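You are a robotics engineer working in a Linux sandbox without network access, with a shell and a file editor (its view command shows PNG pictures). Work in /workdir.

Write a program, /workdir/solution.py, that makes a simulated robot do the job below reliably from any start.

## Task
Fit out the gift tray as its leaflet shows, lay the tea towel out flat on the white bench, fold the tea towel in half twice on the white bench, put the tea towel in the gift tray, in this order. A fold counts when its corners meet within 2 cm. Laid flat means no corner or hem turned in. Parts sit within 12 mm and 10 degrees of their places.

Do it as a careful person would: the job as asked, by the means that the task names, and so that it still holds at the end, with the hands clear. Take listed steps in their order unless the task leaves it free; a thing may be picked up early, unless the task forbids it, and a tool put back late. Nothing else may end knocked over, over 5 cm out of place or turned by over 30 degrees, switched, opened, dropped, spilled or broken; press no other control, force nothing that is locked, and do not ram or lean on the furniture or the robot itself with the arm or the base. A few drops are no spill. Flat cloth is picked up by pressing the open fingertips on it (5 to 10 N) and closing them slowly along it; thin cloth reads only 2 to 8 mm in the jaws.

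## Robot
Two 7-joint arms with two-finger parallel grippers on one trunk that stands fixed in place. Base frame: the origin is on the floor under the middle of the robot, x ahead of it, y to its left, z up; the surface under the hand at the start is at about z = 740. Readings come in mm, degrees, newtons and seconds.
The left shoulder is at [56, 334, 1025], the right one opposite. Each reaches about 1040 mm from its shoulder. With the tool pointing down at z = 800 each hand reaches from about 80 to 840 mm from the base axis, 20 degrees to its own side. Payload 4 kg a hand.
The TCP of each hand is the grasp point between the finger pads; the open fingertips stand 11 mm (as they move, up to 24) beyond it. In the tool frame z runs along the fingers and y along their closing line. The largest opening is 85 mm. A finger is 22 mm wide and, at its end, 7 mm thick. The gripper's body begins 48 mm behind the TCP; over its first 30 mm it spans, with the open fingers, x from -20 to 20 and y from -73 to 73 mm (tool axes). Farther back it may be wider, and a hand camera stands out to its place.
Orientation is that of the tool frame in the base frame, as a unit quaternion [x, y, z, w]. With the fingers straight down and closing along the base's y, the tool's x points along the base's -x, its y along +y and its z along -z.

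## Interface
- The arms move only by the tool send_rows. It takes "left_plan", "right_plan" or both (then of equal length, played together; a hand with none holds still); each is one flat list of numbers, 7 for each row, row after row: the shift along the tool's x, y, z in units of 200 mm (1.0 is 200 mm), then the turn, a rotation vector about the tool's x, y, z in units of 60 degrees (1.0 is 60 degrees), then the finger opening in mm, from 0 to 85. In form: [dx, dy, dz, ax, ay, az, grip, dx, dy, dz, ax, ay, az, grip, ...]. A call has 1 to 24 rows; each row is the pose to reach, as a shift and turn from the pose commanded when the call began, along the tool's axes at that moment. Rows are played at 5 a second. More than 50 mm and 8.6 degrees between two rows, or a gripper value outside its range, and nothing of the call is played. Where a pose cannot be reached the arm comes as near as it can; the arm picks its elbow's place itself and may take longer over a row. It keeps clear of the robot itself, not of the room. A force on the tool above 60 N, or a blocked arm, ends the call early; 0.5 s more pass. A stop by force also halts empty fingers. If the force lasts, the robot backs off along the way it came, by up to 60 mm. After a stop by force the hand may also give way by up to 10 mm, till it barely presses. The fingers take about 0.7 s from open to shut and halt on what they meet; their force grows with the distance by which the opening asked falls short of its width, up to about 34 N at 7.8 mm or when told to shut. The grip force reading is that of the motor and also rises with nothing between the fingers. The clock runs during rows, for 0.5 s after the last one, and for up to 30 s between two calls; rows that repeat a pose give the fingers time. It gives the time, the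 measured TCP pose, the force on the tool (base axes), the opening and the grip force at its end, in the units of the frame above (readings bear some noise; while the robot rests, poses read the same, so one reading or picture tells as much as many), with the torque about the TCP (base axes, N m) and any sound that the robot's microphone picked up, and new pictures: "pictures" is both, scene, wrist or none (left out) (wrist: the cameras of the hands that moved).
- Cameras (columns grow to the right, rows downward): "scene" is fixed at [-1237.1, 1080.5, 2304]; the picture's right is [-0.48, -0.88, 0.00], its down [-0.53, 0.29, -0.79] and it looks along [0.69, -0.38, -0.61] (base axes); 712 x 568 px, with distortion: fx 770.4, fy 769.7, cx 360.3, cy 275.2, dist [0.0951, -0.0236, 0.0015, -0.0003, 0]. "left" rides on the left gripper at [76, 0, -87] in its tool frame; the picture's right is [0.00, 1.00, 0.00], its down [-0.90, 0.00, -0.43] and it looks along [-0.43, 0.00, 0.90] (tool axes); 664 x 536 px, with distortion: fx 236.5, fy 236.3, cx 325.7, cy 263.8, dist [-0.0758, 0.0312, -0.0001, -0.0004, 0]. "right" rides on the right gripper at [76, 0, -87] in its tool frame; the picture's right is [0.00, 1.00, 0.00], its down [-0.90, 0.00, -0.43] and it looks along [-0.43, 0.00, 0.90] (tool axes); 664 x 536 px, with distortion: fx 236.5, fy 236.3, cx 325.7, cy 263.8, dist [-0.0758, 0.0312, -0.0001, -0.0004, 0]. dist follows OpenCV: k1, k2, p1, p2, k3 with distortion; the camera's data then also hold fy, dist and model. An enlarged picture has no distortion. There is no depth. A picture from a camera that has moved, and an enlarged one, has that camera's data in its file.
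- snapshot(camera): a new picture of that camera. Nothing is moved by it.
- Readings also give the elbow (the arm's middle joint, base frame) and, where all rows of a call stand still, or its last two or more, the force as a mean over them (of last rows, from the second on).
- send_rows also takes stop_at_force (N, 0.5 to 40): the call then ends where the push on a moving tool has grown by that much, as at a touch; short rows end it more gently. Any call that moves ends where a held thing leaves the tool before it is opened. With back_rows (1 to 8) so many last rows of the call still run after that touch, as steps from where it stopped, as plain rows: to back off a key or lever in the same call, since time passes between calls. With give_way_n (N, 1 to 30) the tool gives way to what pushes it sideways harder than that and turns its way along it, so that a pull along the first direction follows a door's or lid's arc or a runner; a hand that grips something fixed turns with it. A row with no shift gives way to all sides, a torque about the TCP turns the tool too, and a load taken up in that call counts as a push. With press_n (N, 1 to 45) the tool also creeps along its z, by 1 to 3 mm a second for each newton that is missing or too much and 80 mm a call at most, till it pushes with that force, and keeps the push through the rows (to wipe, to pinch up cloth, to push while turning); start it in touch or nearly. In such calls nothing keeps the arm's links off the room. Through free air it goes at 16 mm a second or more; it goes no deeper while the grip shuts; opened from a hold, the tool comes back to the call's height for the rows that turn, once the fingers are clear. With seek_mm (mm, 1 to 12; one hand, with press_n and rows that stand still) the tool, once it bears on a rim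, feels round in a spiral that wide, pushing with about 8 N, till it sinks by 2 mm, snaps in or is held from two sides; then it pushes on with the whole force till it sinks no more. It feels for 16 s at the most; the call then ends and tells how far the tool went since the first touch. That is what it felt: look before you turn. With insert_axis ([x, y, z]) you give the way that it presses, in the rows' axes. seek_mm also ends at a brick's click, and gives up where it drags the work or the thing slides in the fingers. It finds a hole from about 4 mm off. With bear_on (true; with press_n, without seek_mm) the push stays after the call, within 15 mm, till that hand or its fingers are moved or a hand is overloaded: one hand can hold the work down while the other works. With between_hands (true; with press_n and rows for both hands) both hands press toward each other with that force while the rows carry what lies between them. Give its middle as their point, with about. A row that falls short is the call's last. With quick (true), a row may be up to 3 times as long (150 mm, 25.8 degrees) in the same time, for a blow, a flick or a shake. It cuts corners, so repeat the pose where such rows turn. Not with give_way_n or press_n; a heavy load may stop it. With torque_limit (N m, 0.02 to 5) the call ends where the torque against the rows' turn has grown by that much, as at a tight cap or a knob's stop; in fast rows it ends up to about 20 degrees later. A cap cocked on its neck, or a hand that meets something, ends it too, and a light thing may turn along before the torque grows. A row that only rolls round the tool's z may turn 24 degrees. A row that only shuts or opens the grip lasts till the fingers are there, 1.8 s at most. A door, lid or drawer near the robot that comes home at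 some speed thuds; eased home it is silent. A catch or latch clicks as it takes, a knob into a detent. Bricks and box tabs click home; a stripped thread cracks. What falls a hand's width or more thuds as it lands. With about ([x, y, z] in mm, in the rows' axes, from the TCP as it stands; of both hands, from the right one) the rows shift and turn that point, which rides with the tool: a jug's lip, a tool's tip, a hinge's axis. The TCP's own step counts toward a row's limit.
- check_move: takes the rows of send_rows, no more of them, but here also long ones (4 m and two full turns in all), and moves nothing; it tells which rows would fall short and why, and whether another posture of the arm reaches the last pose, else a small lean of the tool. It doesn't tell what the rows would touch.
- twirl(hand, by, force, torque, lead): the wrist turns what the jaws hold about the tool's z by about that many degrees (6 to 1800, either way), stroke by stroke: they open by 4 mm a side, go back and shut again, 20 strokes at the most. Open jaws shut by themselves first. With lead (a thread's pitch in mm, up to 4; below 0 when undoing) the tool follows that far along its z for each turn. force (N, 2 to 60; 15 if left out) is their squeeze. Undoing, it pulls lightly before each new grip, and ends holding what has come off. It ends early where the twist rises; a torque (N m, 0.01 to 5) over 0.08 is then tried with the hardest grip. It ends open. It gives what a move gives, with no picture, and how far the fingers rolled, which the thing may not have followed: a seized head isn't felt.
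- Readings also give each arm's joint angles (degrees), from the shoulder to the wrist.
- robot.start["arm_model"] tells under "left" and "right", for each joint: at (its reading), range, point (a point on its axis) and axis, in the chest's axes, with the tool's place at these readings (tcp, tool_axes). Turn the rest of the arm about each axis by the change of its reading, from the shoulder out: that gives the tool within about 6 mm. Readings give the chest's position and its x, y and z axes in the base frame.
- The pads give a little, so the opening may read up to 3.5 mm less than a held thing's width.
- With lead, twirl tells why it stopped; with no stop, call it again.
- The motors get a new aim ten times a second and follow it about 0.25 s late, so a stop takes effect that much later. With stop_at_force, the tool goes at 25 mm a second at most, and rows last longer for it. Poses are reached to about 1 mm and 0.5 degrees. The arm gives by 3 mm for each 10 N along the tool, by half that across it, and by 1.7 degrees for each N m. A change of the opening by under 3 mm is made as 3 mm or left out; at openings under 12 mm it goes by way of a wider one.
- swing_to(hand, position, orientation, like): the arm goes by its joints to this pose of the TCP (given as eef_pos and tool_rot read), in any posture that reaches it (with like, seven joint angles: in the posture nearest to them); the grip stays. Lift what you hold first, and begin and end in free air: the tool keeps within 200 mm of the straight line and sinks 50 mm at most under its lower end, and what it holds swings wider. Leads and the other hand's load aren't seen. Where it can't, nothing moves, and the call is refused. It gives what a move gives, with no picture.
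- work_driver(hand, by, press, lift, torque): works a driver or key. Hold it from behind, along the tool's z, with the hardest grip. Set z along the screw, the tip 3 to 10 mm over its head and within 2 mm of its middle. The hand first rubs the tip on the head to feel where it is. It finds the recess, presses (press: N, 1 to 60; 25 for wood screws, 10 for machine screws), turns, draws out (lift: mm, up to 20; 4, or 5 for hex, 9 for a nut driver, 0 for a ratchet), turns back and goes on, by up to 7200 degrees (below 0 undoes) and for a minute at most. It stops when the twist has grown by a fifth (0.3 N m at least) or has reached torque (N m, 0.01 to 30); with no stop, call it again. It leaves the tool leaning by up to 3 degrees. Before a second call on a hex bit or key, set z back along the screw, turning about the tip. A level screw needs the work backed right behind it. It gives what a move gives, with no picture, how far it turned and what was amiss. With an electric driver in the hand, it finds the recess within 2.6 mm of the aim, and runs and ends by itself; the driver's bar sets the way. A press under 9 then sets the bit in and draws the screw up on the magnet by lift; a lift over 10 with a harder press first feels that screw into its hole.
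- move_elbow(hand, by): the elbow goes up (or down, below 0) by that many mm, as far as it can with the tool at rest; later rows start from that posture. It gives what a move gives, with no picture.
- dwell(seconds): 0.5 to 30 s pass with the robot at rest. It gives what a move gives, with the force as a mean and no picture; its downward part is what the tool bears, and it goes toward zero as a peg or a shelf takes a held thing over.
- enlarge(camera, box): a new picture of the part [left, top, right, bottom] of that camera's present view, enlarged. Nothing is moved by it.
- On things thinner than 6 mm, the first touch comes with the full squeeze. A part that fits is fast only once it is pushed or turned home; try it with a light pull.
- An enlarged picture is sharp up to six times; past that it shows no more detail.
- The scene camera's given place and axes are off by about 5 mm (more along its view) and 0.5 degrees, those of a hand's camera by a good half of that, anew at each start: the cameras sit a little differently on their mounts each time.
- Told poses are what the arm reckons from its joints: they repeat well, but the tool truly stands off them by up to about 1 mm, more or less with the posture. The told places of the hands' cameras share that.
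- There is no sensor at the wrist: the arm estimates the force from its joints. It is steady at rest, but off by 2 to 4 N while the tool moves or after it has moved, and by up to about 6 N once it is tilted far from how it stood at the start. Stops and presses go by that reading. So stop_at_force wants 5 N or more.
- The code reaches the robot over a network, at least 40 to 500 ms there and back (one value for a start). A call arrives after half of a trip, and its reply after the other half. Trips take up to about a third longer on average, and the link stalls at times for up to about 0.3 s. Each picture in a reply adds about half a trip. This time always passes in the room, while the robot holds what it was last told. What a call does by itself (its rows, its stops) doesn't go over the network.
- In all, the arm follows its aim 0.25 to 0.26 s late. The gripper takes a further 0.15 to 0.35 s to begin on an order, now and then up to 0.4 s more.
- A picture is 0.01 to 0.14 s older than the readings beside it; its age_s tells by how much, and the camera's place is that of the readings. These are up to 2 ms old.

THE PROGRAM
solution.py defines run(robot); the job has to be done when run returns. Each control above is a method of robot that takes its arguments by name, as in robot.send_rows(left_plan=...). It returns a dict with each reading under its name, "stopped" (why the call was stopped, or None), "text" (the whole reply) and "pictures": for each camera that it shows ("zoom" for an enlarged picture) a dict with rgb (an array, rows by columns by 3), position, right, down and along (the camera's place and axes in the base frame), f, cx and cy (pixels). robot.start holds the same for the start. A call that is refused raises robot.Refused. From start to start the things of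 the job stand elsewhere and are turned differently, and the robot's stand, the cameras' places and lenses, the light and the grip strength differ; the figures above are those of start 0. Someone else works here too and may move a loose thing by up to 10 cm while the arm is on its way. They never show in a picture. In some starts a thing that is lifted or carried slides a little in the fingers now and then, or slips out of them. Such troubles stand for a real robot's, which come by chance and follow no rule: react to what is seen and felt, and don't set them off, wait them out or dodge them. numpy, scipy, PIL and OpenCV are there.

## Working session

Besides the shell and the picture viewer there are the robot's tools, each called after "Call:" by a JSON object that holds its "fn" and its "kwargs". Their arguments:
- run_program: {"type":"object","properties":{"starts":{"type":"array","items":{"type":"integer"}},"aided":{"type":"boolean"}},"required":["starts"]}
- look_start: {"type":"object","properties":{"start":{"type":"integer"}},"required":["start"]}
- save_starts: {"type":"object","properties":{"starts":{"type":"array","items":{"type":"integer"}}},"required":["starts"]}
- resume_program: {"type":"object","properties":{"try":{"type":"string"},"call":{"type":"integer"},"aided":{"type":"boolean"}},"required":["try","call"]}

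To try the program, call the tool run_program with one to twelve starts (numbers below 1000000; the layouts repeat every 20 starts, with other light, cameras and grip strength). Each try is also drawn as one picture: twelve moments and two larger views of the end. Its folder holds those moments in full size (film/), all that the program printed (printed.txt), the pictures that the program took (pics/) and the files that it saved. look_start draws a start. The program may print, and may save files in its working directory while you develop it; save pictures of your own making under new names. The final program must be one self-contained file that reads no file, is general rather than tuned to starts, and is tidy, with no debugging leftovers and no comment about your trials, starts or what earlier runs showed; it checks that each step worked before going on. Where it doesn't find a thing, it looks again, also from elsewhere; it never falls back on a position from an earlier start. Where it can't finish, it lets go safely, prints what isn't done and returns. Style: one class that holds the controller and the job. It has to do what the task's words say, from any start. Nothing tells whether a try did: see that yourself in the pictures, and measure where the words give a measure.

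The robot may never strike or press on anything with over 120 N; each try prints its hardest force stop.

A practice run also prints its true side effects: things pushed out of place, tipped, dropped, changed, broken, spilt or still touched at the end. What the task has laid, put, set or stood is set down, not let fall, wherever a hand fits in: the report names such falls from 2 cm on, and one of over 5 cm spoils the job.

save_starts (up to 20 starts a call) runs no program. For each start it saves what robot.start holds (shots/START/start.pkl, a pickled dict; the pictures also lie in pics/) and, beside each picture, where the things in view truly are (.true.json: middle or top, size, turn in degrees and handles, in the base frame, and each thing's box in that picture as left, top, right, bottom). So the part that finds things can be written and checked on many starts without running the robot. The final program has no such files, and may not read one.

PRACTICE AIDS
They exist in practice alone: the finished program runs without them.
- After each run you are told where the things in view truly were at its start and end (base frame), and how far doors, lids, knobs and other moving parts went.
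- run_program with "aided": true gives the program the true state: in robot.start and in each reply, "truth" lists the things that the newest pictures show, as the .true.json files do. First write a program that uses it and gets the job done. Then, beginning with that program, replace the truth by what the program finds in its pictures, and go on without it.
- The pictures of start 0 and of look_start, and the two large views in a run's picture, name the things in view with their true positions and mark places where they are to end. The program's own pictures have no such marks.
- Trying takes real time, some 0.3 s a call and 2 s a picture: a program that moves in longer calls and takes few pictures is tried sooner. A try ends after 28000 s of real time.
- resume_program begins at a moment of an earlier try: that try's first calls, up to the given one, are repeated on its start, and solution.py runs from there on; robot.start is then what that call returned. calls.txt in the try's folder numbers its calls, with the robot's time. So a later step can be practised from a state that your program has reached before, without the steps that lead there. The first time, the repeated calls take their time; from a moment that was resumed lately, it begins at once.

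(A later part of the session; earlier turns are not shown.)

```bash
cd /workdir/dev; cat p/2tray.py
```

```text
    # The tray and its parts

    def in_tray(self, x, y, z):
        return vec(self.tray + x * heading(self.skew) + y * heading(self.skew + 90), z)

    def survey(self):
        """Finds the tray, and with it the errors of the hands' cameras."""
        self.move({hand: [self.shifted(hand, vec(min(0, 430 - self.at[hand][0]), 0, max(0, 1080 - self.at[hand][2])))]
                   for hand in HANDS})
        self.swing('right', *PARKED['right'])
        self.swing('left', *camera_pose((480, 150), 1200, 180))
        self.search_tray()
        self.park('left')
        self.view(self.tray + (60, 0), 1130, hand='right')
        for hand in ('right', 'left'):
            views = [self.view(self.tray - 35 * heading(yaw), 1075, yaw, VIEW, hand) for yaw in (270, 180, 90)]
            fix, centre, angle, count = calibrate(views, self.tray, self.skew)
            if count > 45:
                self.fix[hand], self.tray, self.skew = fix, centre, angle
            if hand == 'right':
                self.park(hand)

    def search_tray(self):
        for place in ((480, 60), (520, -120), (450, 300)):
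            pic, places = self.view(place, 1200), raster((450, place[1] - 50), (300, 450), 4)
            contrast, centre, angle = best_rectangle(beige(tints(pic, places, RIM - 4, 0.6)), places,
                                                     (TRAY + 6, TRAY + 6), range(-40, 45, 5), 24, 2)
            if contrast > 0.5:
                self.tray, self.skew = centre, angle
                return
        raise Stuck("the gift tray wasn't found")

    def rim_seen(self, pic):
        """Measures the tray anew; tells whether it is in the picture."""
        centre, angle, points = fit_rim(pic, self.tray, self.skew, False)
        seen = np.bincount(points[:, 2].astype(int) % 2, minlength=2).min() > 2
        if seen:
            self.tray, self.skew = centre, angle
        return seen

    def view_tray(self):
        self.park('right')
        for yaw in (180, 150, 210):
            pic = self.view(self.in_tray(30, 40, 0)[:2], 1075, yaw + self.skew, VIEW)
            if self.rim_seen(pic):
                return pic
            self.search_tray()
        raise Stuck("the gift tray's rim can't be measured")

    def overviews(self):
        """Wide pictures of the bench, the parts' side first, each with the places in it that a hand can get at."""
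        for dx, dy in ((90, 680), (40, 250), (10, 560), (40, 800), (60, 0)):
            place = self.tray + (dx, dy)
            places = raster((self.tray[0] + 50, place[1]), (270, 390), 3)
            yield self.view(place, 1200), places, self.clear_of_leaflet(places)

    def clear_of_leaflet(self, places):
        x, y = np.moveaxis(places - self.tray, -1, 0)
        return (x < 90) | (y > 640) | (np.maximum(np.abs(x), np.abs(y)) < TRAY / 2 + 10)

    def carry(self, hand, z, x, y):
        """Lifts the hand's load to z and takes it over that place of the tray; tells whether it is still held."""
        here, goal = self.tip(hand), self.in_tray(x, y, z)
        way = [self.shifted(hand, UP * 25), self.shifted(hand, UP * (z - here[2]))] * int(here[2] < z)
        if here[1] > goal[1] + 300:
            way.append(pose((max(goal[0], 420), here[1] - 100, z), 180 + self.skew))
            way.append(pose((max(goal[0], 420), goal[1] + 200, z), 180 + self.skew))
        return self.go(hand, *way, pose(goal, 180 + self.skew), rest=1) and self.holding(hand)

    def take(self, hand, top, axes, depth, opening, widths):
        """Grips the thing whose top has that middle; tells whether something within those widths is in the fingers."""
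        grasp = top + (depth - TIP) * axes[:, 2]
        self.go(hand, (grasp - 45 * axes[:, 2], axes, opening), rest=2)
        if self.go(hand, (grasp, axes), step=15, rest=1, stop_at_force=12):
            self.play({hand: [self.shifted(hand, 0, BOX_GRIP * (widths[0] > BOX_GRIP))] * 3})
            if widths[0] < self.width(hand) < widths[1]:
                return True
        self.let_go(hand, opening)
        return False

    def find_divider(self):
        """The middle of the divider's top, its bearing, and whether it stands."""
        for pic, places, allowed in self.overviews():
            contrast, centre, angle = max((best_rectangle(purple(tints(pic, places, z, 0.6)) & allowed, places, size, range(-90, 90, 3), 10, 10)
                                           for z, size in ((PART_TOP - 7, (255, 8)), (BENCH + 8, (255, 36)))), key=lambda fit: fit[0])
            z = PART_TOP
            for _ in range(3 * (contrast > 0.45)):
                pic = self.view(centre - 35 * heading(180 + angle), 1075, 180 + angle, VIEW)
                guess, (centre, angle, length, width) = centre, fit_divider(pic, centre, angle, z)
                if abs(length - DIVIDER) < 10 and np.linalg.norm(centre - guess) < 15 and (width < 20 or z < PART_TOP):
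                    return vec(centre, z), wrapped(angle, 0, 180), width < 20
                if width > 20:
                    z = np.clip(pic['position'][2] - (pic['position'][2] - z) * DIVIDER / length, BENCH + 3, PART_TOP - 1)
        raise Stuck("the divider wasn't found")

    def raise_divider(self, top, angle):
        """Picks up the fallen divider by its edges and passes it to the right hand; tells whether that holds it."""
        aside = (top[:2] - self.tray) @ heading(self.skew + 90)
        off_wall = aside - np.sign(aside) * TRAY / 2
        if abs(off_wall) < 42:
            drag = (np.sign(off_wall) * 48 - off_wall) * heading(self.skew + 90)
            self.stroke({'left': (*pose(top, 180 + angle), 0)}, {'left': drag})
            return False
        place = top[:2] - 80 * heading(angle)
        self.go('left', (*pose(vec(place, top[2] + 30), 180 + angle), 54), rest=2)
        self.go('left', pose(vec(place, top[2] + 2), 180 + angle), step=12, stop_at_force=12)
        self.play({'left': [self.shifted('left', 0, opening) for opening in [54] * 6 + [49, 44, BOX_GRIP, BOX_GRIP]]}, press_n=7)
        passed, inset = False, np.clip(top[2] + 2 - self.tip('left')[2], 4, 18)
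        if self.holding('left') and self.carry('left', 880, -60, 135):
            self.go('left', pose(self.in_tray(-60, 135, 900), 180 + self.skew, 0, -45), rest=1)
            along, across, normal = self.axes['left'].T
            axes = np.column_stack([along, normal, -across])
            top = self.tip('left') - inset * normal + 105 * along + PART_HEIGHT / 2 * across
            self.go('right', (top + 160 * across, axes))
            passed = self.holding('left') and self.take('right', top, axes, 17, 26, (0.8, 5.5))
        if self.holding('left') and not passed:
            self.park('right')
            self.set_aside(0)
        self.let_go('left', 56)
        self.park('left')
        return passed

    def is_down(self, x, y):
        """Feels with a light press whether the part at that place of the tray is all the way down."""
        self.go('left', (*pose(self.in_tray(x, y, PART_TOP + 40), 180 + self.skew), 0), rest=2)
        self.go('left', pose(self.in_tray(x, y, PART_TOP + 1), 180 + self.skew), step=12, stop_at_force=12)
        down = self.tip('left')[2] < PART_TOP + 4
        self.go('left', self.shifted('left', 40 * UP))
        return down

    def divider_shows(self, pic):
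        slot = self.in_tray(0, SLOT, 0)[:2]
        centre, angle, length, width = fit_divider(pic, slot, self.skew)
        return length > 230 and width < 20 and abs((centre - slot) @ heading(self.skew + 90)) < 6 and abs(angle - self.skew) < 3

    def seat_divider(self, hand, offset):
        """Presses the divider, held that far from its middle, down lightly and jiggles it into its slots."""
        yaw = 180 + self.skew
        middle, k = self.in_tray(offset, SLOT, 800), np.arange(10)
        self.go(hand, pose(middle, yaw), rest=2)
        self.play({hand: [self.shifted(hand, 0)] * 6}, press_n=6)
        for size in (1, 1.7, 2.4, 3, 3, 4, 5, 6):
            if self.tip(hand)[2] < 775 or self.width(hand) < 1:
                break
            k += 10
            waves = size * np.sin(2 * np.pi * k[:, None] / (10, 6, 14))
            self.play({hand: [(vec(middle[:2] + wave[:2], self.at[hand][2]), downward(yaw + 0.3 * wave[2]), 0) for wave in waves]}, press_n=6)
        self.play({hand: [self.shifted(hand, 0)] * 4}, press_n=10)

    def fit_in_divider(self):
        for offset in (0, 0, 0, 20, -20, 0, 45, -45, 0, 0):
            top, angle, stands = self.find_divider()
            hand, offset = ('left', offset) if stands else ('right', 25)
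            if (self.take(hand, top + vec(offset * heading(angle), 0), downward(180 + angle), 17, 13, (0.8, 5.5)) if stands
                    else self.raise_divider(top, angle)):
                if self.carry(hand, 850, offset, SLOT):
                    self.rim_seen(self.picture(hand, WIDE))
                    self.seat_divider(hand, offset)
                self.let_go(hand, 16)
            if self.divider_shows(self.view_tray()) and self.is_down(-100, SLOT) and self.is_down(100, SLOT):
                return
        raise Stuck("the divider isn't in its slots")

    def measure_box(self, colour, centre, angle):
        """Looks closely at a box from both sides: the middle and axes of its upper face, and whether that is its lid."""
        pics = []
        for aside in (35, -35):
            yaw, places = wrapped(angle, 180, 180), raster(centre, 130, 2)
            pics.append(self.view(centre + aside * heading(yaw + 90), 960, yaw, CLOSE))
            contrast, centre, angle = spot_box(pics[-1], colour, places, PART_TOP, self.clear_of_leaflet(places))
            if contrast < 0.25:
                return None
        *face, contrast = fit_box(pics, colour, centre, angle)
        return face if contrast > 0.3 and face[1][2, 2] > 0.7 else None

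    def find_box(self, colour):
        for pic, places, allowed in self.overviews():
            contrast, centre, angle = spot_box(pic, colour, places, PART_TOP, allowed)
            face = contrast > 0.22 and self.measure_box(colour, centre, angle)
            if face:
                return face
        raise Stuck(f"the {colour} box wasn't found")

    def box_shows(self, pic, colour):
        goal = self.in_tray(BOXES[colour][1], BOX_ROW, 0)[:2]
        contrast, centre, _ = spot_box(pic, colour, raster(goal, 90, 2), PART_TOP)
        return contrast > 0.2 and np.linalg.norm(centre - goal) < 10

    def set_aside(self, roll):
        """Sets the left hand's load down in the tray's wide bay; rolled far enough, a box topples onto another face."""
        self.go('left', pose(self.in_tray(0, -68, 835), 180 + self.skew, 0, roll), rest=1)
        self.go('left', pose(self.in_tray(0, -68, TRAY_FLOOR), 180 + self.skew, 0, roll), step=12, stop_at_force=12)

    def lower_box(self, colour):
        """Lowers the held box where the bay has most room for it and slides it to its place."""
        _, place, entry = BOXES[colour]
        yaw = 180 + self.skew
        for dx, dy in ((0, 0), (-4, -1), (4, -1), (0, -3), (-8, 0), (8, 0)):
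            self.go('left', pose(self.in_tray(entry[0] + dx, entry[1] + dy, 828), yaw), rest=1)
            if not self.holding('left'):
                return
            if self.go('left', pose(self.in_tray(entry[0] + dx, entry[1] + dy, 788), yaw), step=12, stop_at_force=12):
                self.go('left', pose(self.in_tray(entry[0] + dx, BOX_ROW, 788), yaw), pose(self.in_tray(place, BOX_ROW, 788), yaw), step=10)
                return
            self.go('left', self.shifted('left', UP * (830 - self.tip('left')[2])))
        self.set_aside(0)

    def push_box(self, colour, middle):
        """Pushes a box that stands in the narrow bay along it to its place."""
        length, place, _ = BOXES[colour]
        off = (middle - self.in_tray(place, BOX_ROW, 0))[:2] @ heading(self.skew)
        end, yaw = place + np.sign(off) * (length / 2 + 11), 180 + self.skew
        start = self.in_tray(end + off + 8 * np.sign(off), BOX_ROW, RIM + 4)
        self.go('left', (*pose(start + 40 * UP, yaw), 0), rest=2)
        if self.go('left', pose(start, yaw), step=12, stop_at_force=12):
            self.go('left', pose(self.in_tray(end, BOX_ROW, RIM + 4), yaw), step=8, stop_at_force=12)
        self.let_go('left', 0)

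    def fit_in_box(self, colour):
        for _ in range(12):
            middle, face, printed = self.find_box(colour)
            yaw = wrapped(bearing(face[:, 0]), 180, 180)
            lean, roll = np.degrees(np.arcsin(face[:2, 2] @ np.transpose([-heading(yaw), heading(yaw + 90)])))
            axes = min((downward(yaw, share * lean, share * roll * (abs(roll) > 12)) for share in (1, 0.5, 0)),
                       key=lambda axes: strain('left', middle - 55 * axes[:, 2], axes, 700))
            in_bay = np.linalg.norm((middle - self.in_tray(0, BOX_ROW, 0))[:2] / (150, 30)) < 1
            depth = np.clip(middle[2] - PART_TOP - 1, 6, 13) if in_bay else 13
            if in_bay and printed and middle[2] < PART_TOP + 5:
                self.push_box(colour, middle)
            elif not self.take('left', middle, axes, depth, 62, (46 if printed else 38, 53)):
                continue
            elif not printed:
                if self.carry('left', 855, 0, -68):
                    self.set_aside(-58)
                self.let_go('left', self.width('left') + 8)
                continue
            else:
                if self.carry('left', 850, *BOXES[colour][2]):
                    self.rim_seen(self.picture('left', WIDE))
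                    self.lower_box(colour)
                self.let_go('left', 56)
            if self.box_shows(self.view_tray(), colour) and self.is_down(BOXES[colour][1], BOX_ROW):
                return
        raise Stuck(f"the {colour} box isn't at its place")
```

```bash
cd /workdir/dev; sed -n 1,310p p/3towel.py
```

```text
    # The towel's room on the bench

    def spot(self, x, y, height=0.0):
        """A place given from the bench's near edge and from the tray's side."""
        return vec(self.edge + x, self.side + y, BENCH + height)

    def over(self, hand):
        return self.tip(hand) - self.spot(0, 0)

    def depth(self, y):
        """How far it is from the near edge to the leaflet's foot."""
        return np.polyval(self.foot, np.clip(y, 20, 370))

    def measure_bench(self):
        """Finds the tray's side, the bench's near edge and the parts board."""
        self.view_tray()
        self.side = max(self.in_tray(x, TRAY / 2 + 3, 0)[1] for x in (-TRAY / 2, TRAY / 2))
        pic = self.view((self.tray[0], self.side + 300), 1200)
        places = raster((self.tray[0] - 150, self.side + 220), (170, 200), 1)
        lightness = np.median(np.nan_to_num(tints(pic, places, BENCH)[..., 2], nan=-2), axis=1)
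        self.edge = places[np.argmax(lightness > np.percentile(lightness, 70) - 0.25), 0, 0]
        places = raster(self.spot(200, 450)[:2], (170, 200), 2)
        tint = tints(pic, places, BENCH + 6, 1)
        board = ndimage.binary_opening((tint[..., 2] < -0.55) & (tint[..., 0] < 0) & (tint[..., 1] > 0.02), iterations=3)
        self.board = places[board][:, 1].min(initial=self.side + 500) - self.side
        self.foot = vec(0, 365)

    def measure_leaflet(self, pic, cloth):
        """Finds the line where the leaflet meets the bench, beside what the towel hides of it."""
        places = raster(self.spot(330, 190)[:2], (130, 200), 2)
        groove = ndimage.gaussian_filter1d(tints(pic, places, BENCH)[..., 2], 1.0, axis=0, order=2)
        hidden = cKDTree(cloth).query(places, distance_upper_bound=10)[0] < 10
        slants, lines = straight_edge(np.where(hidden, 0.1, np.nan_to_num(groove).clip(0, 0.012) / 0.012))
        best = np.argmax(lines.max(1))
        row = np.argmax(lines[best] > 0.7 * lines.max())
        if lines.max() > 0.88 * self.groove:
            self.foot, self.groove = vec(slants[best], 200 + 2 * row - 190 * slants[best]), max(self.groove, lines.max())

    def make_room(self):
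        """Nudges back the end of the leaflet that leaves too little room for the flat towel."""
        y = 70 if self.foot[0] > 0 else 330
        start = self.spot(self.depth(y) - 30, y, 14)
        self.go('left', (*pose(start + 90 * UP, 180, -28), 0), pose(start, 180, -28), rest=1)
        self.go('left', self.shifted('left', vec(25 + min(332 - self.depth(y), 48), 0, 0)), step=8, stop_at_force=15)
        self.go('left', self.shifted('left', vec(-25, 0, 15)), self.shifted('left', vec(-25, 0, 100)))

    def on_bench(self, places):
        return (places[..., 0] < self.edge + self.depth(places[..., 1] - self.side) + 4) & (places[..., 1] > self.side + 2)

    def look(self, hand='left', leaflet=False):
        """Looks down on the bench for the towel: the places that it covers, its stripes and its butterflies."""
        if hand == 'left' and not self.holding('right'):
            self.park('right')
        for x, y, z in ((235, 225, 1180), (200, 150, 1200)):
            pic = self.view(self.spot(x, y - 70 * (hand == 'right'))[:2], z - 40 * (hand == 'right'), 180, BROAD, hand)
            places = raster(self.spot(210, 300)[:2], (210, 297), 1.5)
            for again in (True, False)[not leaflet:]:
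                towel = towel_in(pic, places, self.on_bench(places))
                if again and len(towel[0]):
                    self.measure_leaflet(pic, towel[0])
            if len(towel[0]):
                return towel
        raise Stuck("the tea towel isn't on the bench")

    def off_leaflet(self, at, axes, opening=0):
        x, y, z = (at + hull(opening) @ axes.T - self.spot(0, 0)).T
        behind_tray = self.tray[0] - self.edge + TRAY / 2 + 45
        return np.all(z > 2 * (x - np.maximum(self.depth(y), behind_tray * (y < 0))))

    def clear(self, at, axes, opening):
        """Whether the hand has its fingertips over the bench and keeps off the tray, the leaflet and the parts board."""
        x, y, z = (at + hull(opening) @ axes.T - self.spot(0, 0)).T
        tray = (y < 0) & (np.abs(x + self.edge - self.tray[0]) < TRAY / 2 + 12)
        tops = np.max([50 * tray, 10 * (y > self.board - 2), 28 * (y > self.board + 25)], axis=0)
        return x[:4].min() > -6 and not np.any((tops > 0) & (z < tops)) and self.off_leaflet(at, axes, opening)

    # Handling cloth

    def bear(self, ways, **options):
        """Moves hands that hold the cloth."""
        if not self.move(ways, **options) or not all(map(self.holding, ways)):
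            raise Stuck("the tea towel was lost on the way")

    def hold(self, ways, **options):
        """Takes the cloth through each hand's (x, y, height, yaw) waypoints."""
        self.bear({hand: [reaching(hand, self.spot(*point[:3]), point[3]) for point in way] for hand, way in ways.items()}, **options)

    def line(self):
        """Where the middle of the line from the right hand to the left one is, and its bearing."""
        return vec((self.over('left') + self.over('right'))[:2] / 2, bearing(self.tip('left') - self.tip('right')))

    def take_line(self, roll=0):
        """Notes how far apart the hands are and how they stand to the line between them, but for that roll."""
        self.span = self.apart()
        self.stance = {hand: turned(vec(-roll, 0, 0)) @ turned(-self.line()[2] * UP) @ self.axes[hand] for hand in HANDS}

    def line_ways(self, way):
        """Each hand's poses that take the line through (x, y, bearing, height, roll) waypoints; the hands turn and roll with it."""
        ways = {hand: [] for hand in HANDS}
        for x, y, angle, height, roll in way:
            for hand in HANDS:
                axes = turned(angle * UP) @ turned(vec(roll, 0, 0)) @ self.stance[hand]
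                tip = self.spot(*(vec(x, y) + SIDE[hand] * self.span / 2 * heading(angle)), height)
                ways[hand].append(eased(hand, tip - TIP * axes[:, 2], axes, free=self.off_leaflet))
            # Where the wrists come too near to each other, the one that has more room leans away.
            lack = 165 - np.linalg.norm(np.subtract(*[at - HAND * axes[:, 2] for at, axes in (ways[hand][-1] for hand in HANDS)]))
            leaning = {hand: tilted(*ways[hand][-1], SIDE[hand] * max(0, lack) / 5.8 * vec(heading(angle + 90), 0)) for hand in HANDS}
            hand = min(HANDS, key=lambda hand: strain(hand, *leaning[hand]) + 15 * (not self.off_leaflet(*leaning[hand])))
            ways[hand][-1] = leaning[hand]
        return ways

    def carry_line(self, way):
        self.bear(self.line_ways(way), step=25, rest=1)

    def touching(self, hand, place, yaws, opening=50, lean=0):
        """Pose with both open fingertips just over place, as near to that lean as arm and room allow; None if there is none."""
        for yaw in yaws:
            for angle in sorted(range(-34, 35, 2), key=lambda angle: abs(angle - lean)):
                at, axes = pose(vec(place, BENCH + 2 + 11 * abs(heading(angle)[1])), yaw, angle)
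                if strain(hand, at, axes, 704) < 2 and abs(twist(hand, at, axes)) < 135 and self.clear(at, axes, opening):
                    return at, axes, opening

    def at_corner(self, hand, corner, slants=(0,), insets=(38, 57)):
        """Pose for pinching up a corner with the fingers closing along its first hem, or at a slant to it; else None."""
        point, closing, ridge = corner
        yaw = wrapped(ridge, 180 + bearing(point - SHOULDER[hand][:2]), 180)
        for slant in slants:
            for inset in insets:
                touch = self.touching(hand, point + inset * heading(closing) + STRIPE * heading(ridge), yaw + slant + vec(0, 180))
                if touch:
                    return touch

    def press(self, poses, force):
        """Sets each hand's fingertips down at its pose."""
        if not all(poses.values()):
            raise Stuck("the tea towel lies out of reach")
        middle = np.mean([at for at, _, _ in poses.values()], axis=0)
        aside = {hand: 25 * unit(at - middle) * (np.linalg.norm(at - middle) < 115) for hand, (at, _, _) in poses.items()}
        if not self.move({hand: [(at + 75 * UP + aside[hand], axes, opening), (at - 6 * axes[:, 2], axes)]
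                          for hand, (at, axes, opening) in poses.items()}):
            raise Stuck("the hands don't get down to the bench")
        self.play({hand: [self.shifted(hand, 0)] * 7 for hand in poses}, press_n=force)
        self.yaw.update({hand: bearing(self.axes[hand][:, 1]) - 90 for hand in poses})

    def stroke(self, poses, drags, force=5):
        """Drags what lies under each hand's pose along the bench."""
        self.press(poses, force)
        count = 3 + int(max(map(np.linalg.norm, drags.values())) / 8)
        self.play({hand: [self.shifted(hand, vec(min(1, k / count) * vec(drags[hand]), 0)) for k in range(1, count + 2)] for hand in poses},
                  press_n=force)
        self.move({hand: [self.shifted(hand, 90 * UP)] for hand in poses})

    def nip(self, hands, force=8):
        """Closes the pressed fingers on the cloth and lifts it a little; tells which hands have missed it."""
        self.play({hand: [self.shifted(hand, 0, self.grip[hand] * share) for share in (0.8, 0.6, 0.4, 0.2, 0, 0)] for hand in hands}, press_n=force)
        self.play({hand: [self.shifted(hand, height * UP) for height in (2.5, 2.5, 2.5, 8, 16, 25)] for hand in hands})
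        return [hand for hand in hands if not self.holding(hand)]

    def pinch(self, poses, force=8):
        """Pinches up the cloth under each hand's pose."""
        for _ in range(2):
            self.press(poses, force)
            poses = {hand: poses[hand] for hand in self.nip(poses, force)}
            if not poses:
                return
        raise Stuck("the tea towel wasn't pinched up")

    def pinch_corners(self, corners):
        self.pinch({hand: self.at_corner(hand, corner, (0, 30, -30, 60, -60)) for hand, corner in corners.items()})

    def open_fingers(self, hands, opening):
        """Opens the fingers without their digging into what lies below."""
        self.play({hand: [self.shifted(hand, UP * share * opening / 2 * abs(self.axes[hand][2, 1]), opening) for share in (0.5, 1, 1)]
                   for hand in hands})

    def release(self, *hands):
        self.open_fingers(hands, 42)
        ways = {hand: [self.shifted(hand, height * UP) for height in (15, 90)] for hand in hands}
        if not self.move(ways):
            self.move({hand: way[1:] for hand, way in ways.items()})

    def put_down(self):
        """Sets down in the middle of the towel's room whatever the hands still hold, and takes them away."""
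        hands = list(filter(self.holding, HANDS))[:1 + (self.apart() > 240)]
        self.move({hand: [self.shifted(hand, 0, 0 if hand in hands else 42)] * 2
                   + [self.shifted(hand, UP * max(0, 130 - self.over(hand)[2]))] for hand in HANDS})
        for hand in HANDS:
            if hand not in hands and self.axes[hand][2, 2] > -0.4:
                self.go(hand, self.shifted(hand, 150 * UP))
                self.swing(hand, *self.abreast(hand, 270))
            if hand not in hands and (hand == 'right' or hands):
                self.park(hand)
        if hands:
            half = min(self.apart() / 2, 130) * (len(hands) - 1)
            self.move({hand: [self.abreast(hand, half, 220)] for hand in hands})
            self.move({hand: [reaching(hand, self.spot(190, 220 + SIDE[hand] * half, height), FACING[hand]) for height in (480, 30)]
                       for hand in hands})
            self.release(*hands)

    def apart(self):
        return np.linalg.norm(self.tip('left') - self.tip('right'))

    def stretch(self, most):
        """Draws the hands apart till the cloth between them is taut; tells how far apart they may be."""
        middle, line = (self.tip('left') + self.tip('right')) / 2, unit(self.tip('left') - self.tip('right'))
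        pulls, span = [], self.apart()
        while True:
            pulls.append((vec(self.reply['right_wrist_force']) - self.reply['left_wrist_force']) @ line / 2)
            if pulls[-1] - min(pulls) > 2.7 or span > most or not all(map(self.holding, HANDS)):
                return span - 7
            span += 8
            self.move({hand: [self.shifted(hand, middle + SIDE[hand] * span / 2 * line - self.tip(hand))] for hand in HANDS}, rest=1)

    def draw_pair(self, way, y, span, **options):
        """Takes the middle of the line between the hands through (x, height) waypoints."""
        self.hold({hand: [(x, y + SIDE[hand] * span / 2, height, self.yaw[hand]) for x, height in way] for hand in HANDS}, **options)

    def settle(self):
        self.read(self.robot.dwell(seconds=1.5))

    # Getting hold of a long hem

    def abreast(self, hand, out=140, y=275):
        return reaching(hand, vec(480, y + SIDE[hand] * out, 1280), FACING[hand])

    def lift_heap(self, cloth, stripes):
        """Pinches up with the left hand the sharpest corner that it can get at, or else any part of the towel."""
        corners = [(point, *hems[::order]) for point, *hems in tips(cloth, stripes) for order in (1, -1)
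                   if point[0] < self.edge + min(self.depth(point[1] - self.side) - 25, 270)]
        inner = cloth[np.argsort(np.linalg.norm(cloth - self.spot(165, 230)[:2], axis=1))[::300]]
        corners += [(point - (STRIPE, 38), 90, 0) for point in inner]
        self.pinch_corners({'left': next((corner for corner in corners if self.at_corner('left', corner)), corners[0])})
        self.hold({'left': [(*self.over('left')[:2], 100, self.yaw['left'])]})

    def lowest_point(self, holder):
        """Brings the hanging towel's lowest point to the height of the other hand's camera and finds it from two sides."""
        hand, (place, way, _, asides) = OTHER[holder], HANGING[holder]
        eyes, points = [], []
        for _ in range(10):
            eye = vec(place + asides[0] * heading(way + 90) - 280 * heading(way), EYE - CAMERA[0])
            self.go(hand, level(eye, way, CAMERA[2]), rest=2)
            if not self.holding(holder):
                break
            pic = self.picture(hand)
            point = hanging_tip(pic, place, way, asides[0] - 15 if hand == 'right' else 140)
            rise = min(-60 if point is None else 45 if point[2] < EYE + 8 else EYE + 30 - point[2], HIGHEST - self.tip(holder)[2])
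            if point is None or abs(rise) > 20 and not points:
                eyes, points = [], []
                self.go(holder, self.shifted(holder, rise * UP), step=25)
                continue
            eyes, points, asides = eyes[-1:] + [pic['position']], points[-1:] + [point], asides[::-1]
            if len(points) == 2 and np.linalg.norm(crossing(eyes, points)[:2] - place) < 150:
                return crossing(eyes, points)
        raise Stuck("the hanging tea towel's lowest corner wasn't seen")

    def take_lowest(self, holder, height):
        """Lets the towel hang from one hand and grips its lowest corner with the other; tells how far down that was."""
        hand, (place, way, joints, _) = OTHER[holder], HANGING[holder]
        self.go(hand, self.abreast(hand, 270), (*self.abreast(hand, 270), 85))
        self.swing(hand, *level(vec(place, 1090), way, 200), joints)
        hang = pose(vec(place, height), 180 + bearing(place - SHOULDER[holder][:2]) - 90 * SIDE[holder], 0, 75 * SIDE[holder])
        if holder == 'left':
            self.go(holder, hang)
        else:
            self.swing(holder, *hang, (49, 15, 0, 50, 0, 40, 90))
        self.settle()
        for _ in range(3):
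            corner = self.lowest_point(holder) + 20 * UP
            self.go(hand, level(corner - 45 * UP, way, 60), level(corner - 25 * UP, way, 10), level(corner, way, -4), step=25, rest=1)
            self.play({hand: [self.shifted(hand, 0, 0)] * 5})
            if self.holding(hand):
                length = np.linalg.norm(self.at['left'] - self.at['right'])
                self.move({hand: [self.abreast(hand, np.clip(length / 2 - 5, 90, 140))] for hand in HANDS})
                return length
            self.go(hand, self.shifted(hand, -40 * (UP + self.axes[hand][:, 2]), 85))
        raise Stuck("the hanging tea towel's lowest corner wasn't gripped")

    def take_diagonal(self):
        """Goes hand after hand to the lowest corner till the hands hold opposite corners; tells how far these are apart."""
        holder = 'left'
        for count in range(5):
            length = self.take_lowest(holder, HIGHEST if count else 1450)
            if not self.holding(OTHER[holder]):
                break
            if length > 470 - 8 * count and self.holding(holder):
                return length
            self.play({holder: [self.shifted(holder, 0, 48)] * 4})
            holder = OTHER[holder]
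        raise Stuck("opposite corners of the tea towel weren't found")

    def take_hem(self, span):
        """Lays the towel down doubled along its diagonal and gets hold of both ends of the long hem that lies on top."""
        far, self.yaw = min(370, self.depth(200), self.depth(370)) - 5, dict(FACING)
        self.draw_pair([(far, 310)], 35 + span / 2, span - 10, rest=2)
        span = self.stretch(500)
        self.draw_pair([(far, 268), (far - 60, 235), (90, 60)], 35 + span / 2, span, step=28)
        self.hold({'left': [(70, 35 + span, 40, FACING['left'])], 'right': [(70, 35, 14, FACING['right'])]})
        self.release('right')
        cloth, stripes, _ = self.look('right', leaflet=True)
        if sum(extent(stripe) ** 2 * np.sign(np.subtract(*ends(stripe))[0]) for stripe in stripes[:4]) < 0:
            self.pinch_corners({'right': outermost(cloth, stripes, -30)})
            return
        self.pinch_corners({'right': outermost(cloth, stripes, -100)})
        self.release('left')
        cloth = cloth[cloth[:, 1] < self.side + self.board]
        self.pinch_corners({'left': outermost(cloth[cloth[:, 0] >= min(self.edge + 135, cloth[:, 0].max())], stripes, 30)})

    # Laying the towel out
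```

```bash
cd /workdir/dev; sed -n 311,612p p/3towel.py; cat g9.py | head -80; cat ed1.py
```

```text
    def lay_by_hem(self, way):
        """Lets the towel hang from its held hem and lays it down, away from the robot (way 1) or toward it (-1)."""
        room, middle = min(self.depth(0), self.depth(TOWEL[1]), 365), min(self.board + 19, 500) / 2
        turn = 90 - self.line()[2]
        lifts = {hand: (*self.over(hand)[:2], 70, self.yaw[hand]) for hand in HANDS}
        for hand in HANDS:
            if self.yaw[hand] != FACING[hand]:
                askew = wrapped(self.yaw[hand] + turn + 5 * way * SIDE[hand], 0, 180)
                self.yaw[hand] += turn - askew * (abs(askew) < 55)
        start, span = -16 if way > 0 else room - 5, min(self.apart() - 5, 395)
        self.hold({hand: [lifts[hand], (170, middle + SIDE[hand] * span / 2, 375, self.yaw[hand])] for hand in HANDS}, rest=2)
        span = self.stretch(420)
        self.draw_pair([(start, 338)], middle, span, step=28)
        self.settle()
        if way < 0:
            end, path = 50, [(start, 310), (start - 70, 265), (85, 60)]
        else:
            # The free hem goes down past the bench's edge, so that it is drawn up onto the bench and can't turn in.
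            end = min(room - 6, 335) - STRIPE
            path = [(start, 255), (start + 70, 240), (end - 35, 60)]
        self.draw_pair(path, middle, span, step=28)
        self.set_down({hand: vec(end, middle + SIDE[hand] * span / 2) for hand in HANDS}, way)

    def set_down(self, places, way):
        """Sets the held hem down backward and inward, so that its corners trail out, and drags it on to the places."""
        self.hold({hand: [(*(place - (14 * way, 0)), 45, self.yaw[hand])] for hand, place in places.items()}, step=28)
        poses = {hand: self.touching(hand, self.spot(*place)[:2] - (0, 9 * SIDE[hand]), [self.yaw[hand]], 40) for hand, place in places.items()}
        if all(poses.values()) and self.move({hand: [(at - 3 * axes[:, 2] - (28 * way, 17 * SIDE[hand], 0), axes)]
                                              for hand, (at, axes, _) in poses.items()}, step=12):
            self.play({hand: [self.shifted(hand, share * vec(28 * way, 43 * SIDE[hand], 0), opening) for share, opening in zip(
                (0, 0, 0, 0.15, 0.32, 0.5, 0.68, 0.85, 1, 1), (0, 0, 14, 28, 42, 42, 42, 42, 42, 42))] for hand in HANDS}, press_n=4)
        self.release(*HANDS)

    def smooth(self, cloth, hem, ways):
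        """Strokes the corners of a long hem outward along those ways, to draw out the pleats that the fingers have left."""
        poses, drags = {}, {}
        for (hand, (point, along, across)), way in zip(hem_corners(cloth, hem)[0].items(), ways):
            outward = np.sign(hem[:, 0].mean() - cloth[:, 0].mean()), SIDE[hand]
            drags[hand] = outward * np.where(way * outward > 3, way * outward + 3, 1)
            goals = (self.touching(hand, point + inset * heading(along) + STRIPE * heading(across) + share * drags[hand],
                                   [wrapped(across, 180, 180), 180], 0) for share in (1, 0.6) for inset in (12, 24, 36))
            goal = next(filter(None, goals), None)
            poses[hand] = goal and (goal[0] - vec(drags[hand], 0), *goal[1:])
        self.stroke(poses, drags)

    def shake_out(self):
        """Works each hand's fingers over the bench, in case that the towel has caught on them."""
        for hand in HANDS:
            self.park(OTHER[hand])
            over = [reaching(hand, self.spot(240, 220, height), 180) for height in (430, 120)]
            self.go(hand, self.shifted(hand, UP * max(0, 200 - self.over(hand)[2])), *over)
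            self.play({hand: [self.shifted(hand, 0, opening) for opening in np.repeat((12, 50, 12, 36), 5)]})
            self.go(hand, over[0])

    def unfurl(self):
        """Gets the towel that hangs from the left hand by a long hem, and lays it down."""
        self.go('left', self.abreast('left'))
        self.take_hem(self.take_diagonal())
        self.lay_by_hem(-1)

    def find_towel(self, leaflet):
        try:
            return self.look(leaflet=leaflet)
        except Stuck:
            self.shake_out()
            self.fetch()
            return self.look(leaflet=leaflet)

    def stroke_out(self, cloth, hems, strokes):
        """Smooths a hem whose corners lie face up but astray, unless that has stopped helping; tells whether it did."""
        ways = [astray(*hems), astray(*hems[::-1])]
        misses = [np.linalg.norm(way, axis=1).max() for way in ways]
        faults = [miss + flaw(cloth, hem) for miss, hem in zip(misses, hems)]
        for k in np.argsort(faults)[::-1]:
            helps = len(strokes) < 6 and all(faults[k] < was - 4 for hem, was in strokes if hem == k)
            if helps and faults[k] > 14 and max(misses) < 58 and faults[1 - k] < 60 and corner_gap(cloth, hems[k]) < 12:
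                strokes.append((k, faults[k]))
                self.smooth(cloth, hems[k], ways[k])
                return True
            if faults[k] > 35:
                break
        return False

    def lay_again(self, cloth, hems, lays):
        """Takes the towel by a long hem, rather the far one, and lays it down anew; tells whether a hem was fit for that."""
        for hem in hems[:2 * (len(lays) < 8)]:
            corners, beyond = hem_corners(cloth, hem)
            way = -1 if beyond else 1
            insets = (57, 38) if 7 < corner_gap(cloth, hem) or lays[-1:] == [way] else (38, 57)
            poses = {hand: self.at_corner(hand, corners[hand], insets=insets) for hand in HANDS}
            if flaw(cloth, hem) < 37 + 10 * way and lays[-3:].count(way) < 2 + (way > 0) and all(poses.values()):
                lays.append(way)
                self.pinch(poses)
                self.lay_by_hem(way)
                return True
        return False

    def spread(self):
        """Lays the towel out flat; gives its stripes, the far one first, and its butterflies."""
        lays, strokes, squared, nudged = [], [], 0, False
        for count in range(70):
            if self.reply['t'] > 1.2 * PATIENCE:
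                break
            cloth, stripes, marks = self.find_towel(count < 2 or nudged)
            hems = sorted((stripe for stripe in stripes[:2] if extent(stripe) > 280), key=lambda stripe: -stripe[:, 0].mean())
            laid = len(hems) == 2 and abs(bearing(np.subtract(*ends(max(hems, key=extent)))) - 90) < 10
            if laid and lies_square(hems):
                if max(*(flaw(cloth, hem) for hem in hems), narrowing(hems).max() - 4) < np.interp(squared, (0, 3, 10, 20), (5, 8, 8.5, 12)):
                    return hems, marks
                squared += 1
            nudged = count > 0 and not self.room_made and min(self.depth(0), self.depth(TOWEL[1])) < 318
            if nudged:
                self.room_made, self.groove = True, 0.4
                self.make_room()
                continue
            try:
                if laid and self.stroke_out(cloth, hems, strokes):
                    continue
                strokes.clear()
                if not self.lay_again(cloth, hems, lays):
                    lays.clear()
                    self.lift_heap(cloth, stripes)
                    self.unfurl()
            except Stuck as trouble:
                self.note(trouble)
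                self.put_down()
        raise Stuck("the tea towel isn't laid flat")

    # Folding the towel and putting it away

    def look_in_tray(self):
        """Looks for the towel in the tray's wide bay, where it has to lie clear of the divider."""
        pic, local, axes = self.view_tray(), raster((0, -32), (138, 108), 1.5), (heading(self.skew), heading(self.skew + 90))
        inside = (np.abs(local) < TRAY / 2 - 2).all(-1) & (local[..., 1] < SLOT - 3)
        cloth, stripes, _ = towel_in(pic, self.tray + local @ axes, inside, TRAY_FLOOR + 6, 0.145)
        if not len(cloth) or np.sum((cloth - self.tray) @ axes[1] > SLOT - 6) > 20 or not self.divider_shows(pic):
            raise Stuck("the tea towel doesn't lie flat in the gift tray")
        return cloth, stripes

    def bring_in_reach(self, corners, marks):
        """Draws the flat towel toward the tray till the right hand can pinch its middle; tells where its corners then count."""
        middles = corners.mean(1)
        way = next((way for way in range(0, 130, 10) if self.touching('right', middles[1] - (0, way - 8), [180])), 0)
        if not way:
            return corners
        inside = self.edge + vec(75, self.depth(200) - 65)
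        self.stroke({hand: self.touching(hand, (np.clip(x, *inside), y - 45), [270], 30) for hand, (x, y) in zip(HANDS, middles)},
                    {hand: (0, -way - 14) for hand in HANDS}, 8)
        return followed(corners, marks, self.look()[2])

    def lay_folded(self, x, hang):
        """Lets the towel hang by that much from the held line, and trails it onto the bench with the fold toward the tray."""
        self.carry_line([(x, 330, 0, hang + 35, 60), (x, 410, 0, hang + 18, 70)])
        self.settle()
        self.carry_line([(x, 295, 0, hang - 22, 65), (x, FOLD + 40, 0, 25, 50), (x, FOLD, 0, 9, 50)])

    def fold_once(self, corners, marks):
        """Lifts the flat towel by the middles of its long hems and lays it down doubled, the fold toward the tray."""
        corners = self.bring_in_reach(corners, marks)
        yaw = bearing((corners[:, 0] - corners[:, 1]).sum(0)) + 90
        self.pinch({hand: self.touching(hand, middle, [yaw]) for hand, middle in zip(HANDS, corners.mean(1))}, 11)
        self.take_line()
        self.carry_line([(*self.line(), 60, 22)])
        self.span = max(self.span, self.stretch(self.span + 10))
        x = min(172, self.depth(100) - 166, self.depth(370) - 166)
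        self.lay_folded(x, 200)
        self.open_fingers(HANDS, 31)
        self.move(self.line_ways([(x, FOLD - 22, 0, 40, 48), (x, FOLD - 22, 0, 140, 25)]))

    def doubled(self):
        """Checks the first fold by its outline; gives the places that the towel covers."""
        cloth = self.look()[0]
        cloth = cloth[cloth[:, 1] > self.side + 24]
        _, size, _, gap = oblong(cloth)
        if not (-12 < size[0] - DOUBLED[0] < self.leeway - 5 and -8 < size[1] - DOUBLED[1] < self.leeway - 8 and gap < 25):
            raise Stuck("the doubled tea towel's corners don't meet")
        return cloth

    def pinch_doubled(self, cloth):
        """Pinches up the doubled towel at the ends of its middle line, and checks that both layers have come along."""
        middle, _, turn, _ = oblong(cloth)
        out = heading(turn + 90)
        along = (cloth[np.abs((cloth - middle) @ heading(turn)) < 25] - middle) @ out
        hem, fold = middle + np.percentile(along, 99.7) * out, middle + np.percentile(along, 0.3) * out
        # The leaning fingers bear with their corners on the very hem, where the lower layer sticks out.
        self.pinch({'right': self.touching('right', fold + 10 * out, [270 + turn]),
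                    'left': self.touching('left', hem - self.inset() * out, [270 + turn], 48, 18)}, 16)
        if not self.alike(turn):
            self.release(*HANDS)
            raise Stuck("the doubled tea towel's layers don't come along alike")
        self.take_line()

    def inset(self):
        return 11

    def alike(self, turn):
        drawn, laps = pinched_layers(self.picture('left'), self.tip('left')[:2], turn)
        return laps[0] < 11 and laps[1] < 21

    def fold_again(self):
        """Turns the doubled towel, held by its middle line, lays it down folded and opens the fingers round the new fold."""
        start, x = self.line(), np.clip(self.depth(200) - 190, 135, 200)
        self.carry_line([(*(start + share * ((x, 110, 0) - start)), 190, 25 * share) for share in np.linspace(0, 1, 7)])
        self.lay_folded(x, 150)
        self.work_upper_fingers((14, 28, 42, 42, 42))
        fold = self.tip('left')[:2]
        self.move({hand: [self.shifted(hand, vec(0, -self.back, 0))] for hand in HANDS}, step=5)
        self.settle()
        cloth, _, _ = towel_in(self.picture('left'), raster(fold + (-40, 160), (90, 150), 1.5), True, BENCH + 6)
        if not len(cloth) or not 105 < np.percentile(cloth[:, 1], 99) - fold[1] < 175:
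            raise Stuck("the twice folded tea towel's layers have come apart")

    def work_upper_fingers(self, openings):
        """Moves only the upper fingers, so that the lower ones stay under the fold."""
        upward = {hand: self.axes[hand][:, 1] * np.sign(self.axes[hand][2, 1]) for hand in HANDS}
        self.play({hand: [self.shifted(hand, upward[hand] * (opening - self.grip[hand]) / 2, opening) for opening in openings]
                   for hand in HANDS})

    def check_stowed(self):
        """Checks that the towel lies in the tray with its corners together."""
        cloth, stripes = self.look_in_tray()
        lack, excess = quarter(cloth, stripes)[2], oblong(cloth)[1] - FOLDED
        if excess.min() < -14 or np.hypot(max(abs(lack[0]), excess[0]), max(lack[1], excess[1] - 9)) > self.leeway:
            raise Stuck("the folded tea towel's corners don't meet")

    def put_away(self):
        """Takes the folded towel by its last fold and draws it over the boxes into the tray's wide bay."""
        self.move({hand: [self.shifted(hand, vec(0, self.back + 4, 0))] for hand in HANDS}, step=5)
        self.work_upper_fingers((42, 32, 21, 10, 0, 0, 0))
        x, bay = self.line()[0], ((215, 236, 15), (190, 164, 15), (81, 165, 15), (14, 122, 10), (-51, 55, 3), (-94, 15, 0))
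        self.carry_line([(x, FOLD + 40, 0, 30, 50), (x, 243, 0, 125, 45), (x, 270, 0, 185, 45), (x, 270, 0, 236, 35)])
        self.carry_line([(*(self.in_tray(0, y, 0) - self.spot(0, 0))[:2], self.skew, height, roll) for y, height, roll in bay])
        # The fold sinks away from the finger that stays over the layers.
        rows = ((0, 0, 0), (4, 0, 14), (8, 0, 22), (11, 0, 28), (11, 0, 28), (11, 10, 28), (11, 35, 28), (11, 65, 28), (11, 95, 28))
        self.play({hand: [self.shifted(hand, vec(-y * heading(self.skew + 90), z), opening) for y, z, opening in rows] for hand in HANDS})

    def fetch(self):
        """If the towel lies in the tray, takes it out by one of its butterflies and lays it on the bench."""
        pic, places = self.view_tray(), raster(self.tray, TRAY / 2, 1.5)
        printed = places[ndimage.binary_opening(green(tints(pic, places, TRAY_FLOOR + 12, 0.8)), iterations=2)]
        if not len(printed):
            return
        place = printed[np.argmin(np.linalg.norm(printed - self.in_tray(0, -32, 0)[:2], axis=1))]
        self.go('left', (*pose(vec(place, PART_TOP + 25), 180), 50))
        self.go('left', pose(vec(place, TRAY_FLOOR), 180), step=12, stop_at_force=12)
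        self.play({'left': [self.shifted('left', 0)] * 4}, press_n=8)
        if self.nip(['left']):
            raise Stuck("the tea towel wasn't pinched up")
        self.go('left', self.shifted('left', 330 * UP))
        self.unfurl()

    # The job

    def fit_out(self):
        """Puts into the tray those of the leaflet's parts that don't show at their places."""
        pic = self.view_tray()
        if not self.divider_shows(pic):
            self.fit_in_divider()
        for colour in BOXES:
            if not self.box_shows(pic, colour):
                self.fit_in_box(colour)

    def fold_and_stow(self):
        """One go at the towel; raises Stuck as soon as a step hasn't come out well enough."""
        self.done = 1
        hems, marks = self.spread()
        self.done, self.leeway = 2, np.interp(self.reply['t'], (PATIENCE / 3, PATIENCE), (15, 19))
        self.fold_once(np.array([ends(hem) for hem in hems]), marks)
        cloth = self.doubled()
        self.view_tray()
        self.pinch_doubled(cloth)
        self.fold_again()
        self.done = 3
        self.put_away()
        self.check_stowed()
        self.done = 4

    def work(self):
        self.survey()
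        self.fit_out()
        self.measure_bench()
        for goes_left in range(11, -1, -1):
            try:
                if self.done:
                    self.fetch()
                    self.fit_out()
                return self.fold_and_stow()
            except Stuck as trouble:
                self.note(trouble)
                self.put_down()
                if self.reply['t'] > PATIENCE or not goes_left:
                    raise

    def give_up(self):
        """Sets down whatever the hands hold and takes them clear."""
        if self.done:
            self.put_down()
        for hand in filter(self.holding, HANDS):
            self.go(hand, self.shifted(hand, UP * (BENCH - self.tip(hand)[2])), step=12, stop_at_force=12)
            self.let_go(hand, min(85, self.width(hand) + 12))
        for hand in HANDS:
            self.park(hand)
LIMIT = 3100
trace('fetch', 'shake_out')
class X(T):
    def offs(self, order, n=2):
        c = self.tc(); return ' '.join(ints(c[a, :n] - c[b, :n]) for a, b in order)
    def worst(self, order=None):
        c = self.tc(); return max(np.linalg.norm(c[a] - c[b]) for a, b in order or self.one + self.two)
    def stack(self):
        c = self.tc(); return 'worst %d stack %s z %s top %d' % (self.worst(), ints(c[self.layers[1:], :2] - c[self.layers[0], :2]), ints(c[self.layers, 2]), self.true('tea towel')['top_z'] - 740)
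    def spread(self):
        hems, marks = super().spread(); corners = np.array([ends(hem) for hem in hems]); c = self.tc()
        k = [[np.argmin(np.linalg.norm(c[:, :2] + self.spot(0, 0)[:2] - p, axis=1)) for p in row] for row in corners]
        self.one = [(k[0][1], k[0][0]), (k[1][1], k[1][0])]; self.two = [(k[1][0], k[0][0]), (k[1][1], k[0][1])]
        self.layers = [k[0][0], k[0][1], k[1][1], k[1][0]]
        print('FLAT t%d foot' % self.robot.t, self.foot * (100, 1), self.true('tea towel')['lies_open'])
        return hems, marks
    def doubled(self):
        try: return super().doubled()
        finally: print('FOLD1 t%d' % self.robot.t, 'true', self.offs(self.one))
    def inset(self):
        self.par = int(self.rng.choice((9, 11, 13))); return self.par
    def alike(self, turn):
        drawn, laps = pinched_layers(self.picture('left'), self.tip('left')[:2], turn); c = self.tc()
        print('#%d TRIAL' % self.robot.calls, self.par, 'tip', ints(self.over('left')[:2]), 'drawn', ints(drawn), 'laps', ints(laps), 'true', ints([np.linalg.norm(c[a] - c[b]) for a, b in self.two]), self.offs(self.one), 'w %.1f>%.1f r %.1f' % (self.w['left'], self.width('left'), self.width('right')))
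        return True
    def fold_again(self):
        self.back = int(self.rng.choice((0, 12, 18, 18)))
        try: super().fold_again()
        finally: print('FOLD2 #%d t%d' % (self.robot.calls, self.robot.t), 'back', self.back, self.stack())
        if self.back: self.picture('right')
        if time.time() - T0 > LIMIT - 800 and self.rng.random() < 0.5: print('EXIT back', self.back); raise SystemExit
    def work_upper_fingers(self, openings):
        if not openings[-1]: self.picture('left')
        super().work_upper_fingers(openings)
        if not openings[-1]: print('      REGRIP w %.1f %.1f' % (self.width('left'), self.width('right')))
        else: self.picture('left'); print('      OPENED', self.stack())
    def carry_line(self, way):
        super().carry_line(way)
        if way[-1][3] == 236: self.robot.tag = 'lifted'; self.robot.snapshot(camera='left'); print('      LIFTED w %.1f %.1f' % (self.width('left'), self.width('right')), self.stack())
    def look_in_tray(self):
        try:
            cloth, stripes = super().look_in_tray(); seen = 'excess ' + ints(oblong(cloth)[1] - FOLDED)
            seen += ' lack ' + ints(quarter(cloth, stripes)[2]); return cloth, stripes
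        except Stuck as e: seen = 'REFUSED'; raise
        finally: print('STOWED #%d t%d' % (self.robot.calls, self.robot.t), self.stack(), seen)
    def fold_and_stow(self):
        super().fold_and_stow(); print('DONE t%d' % self.robot.t)
        if time.time() - T0 < LIMIT - 700: self.done = 3; raise Stuck('once more')
def run(robot):
    j = X(robot); j.rng = np.random.default_rng(int(j.at['left'][0] * 10 + j.at['right'][1] * 1000) % 100000)
    try: j.work()
    except SystemExit: pass
    except Exception:
        import traceback; print(traceback.format_exc()[-1500:])
import re
def sub(f, a, b):
    s = open(f).read(); assert s.count(a) == 1, (f, a[:60], s.count(a)); open(f, 'w').write(s.replace(a, b))
def between(f, a, b, new):
    s = open(f).read(); i = s.index(a); j = s.index(b, i) if b else len(s); open(f, 'w').write(s[:i] + new + s[j:])
H, M, R, W = 'p/0head.py', 'p/1move.py', 'p/2tray.py', 'p/3towel.py'
```

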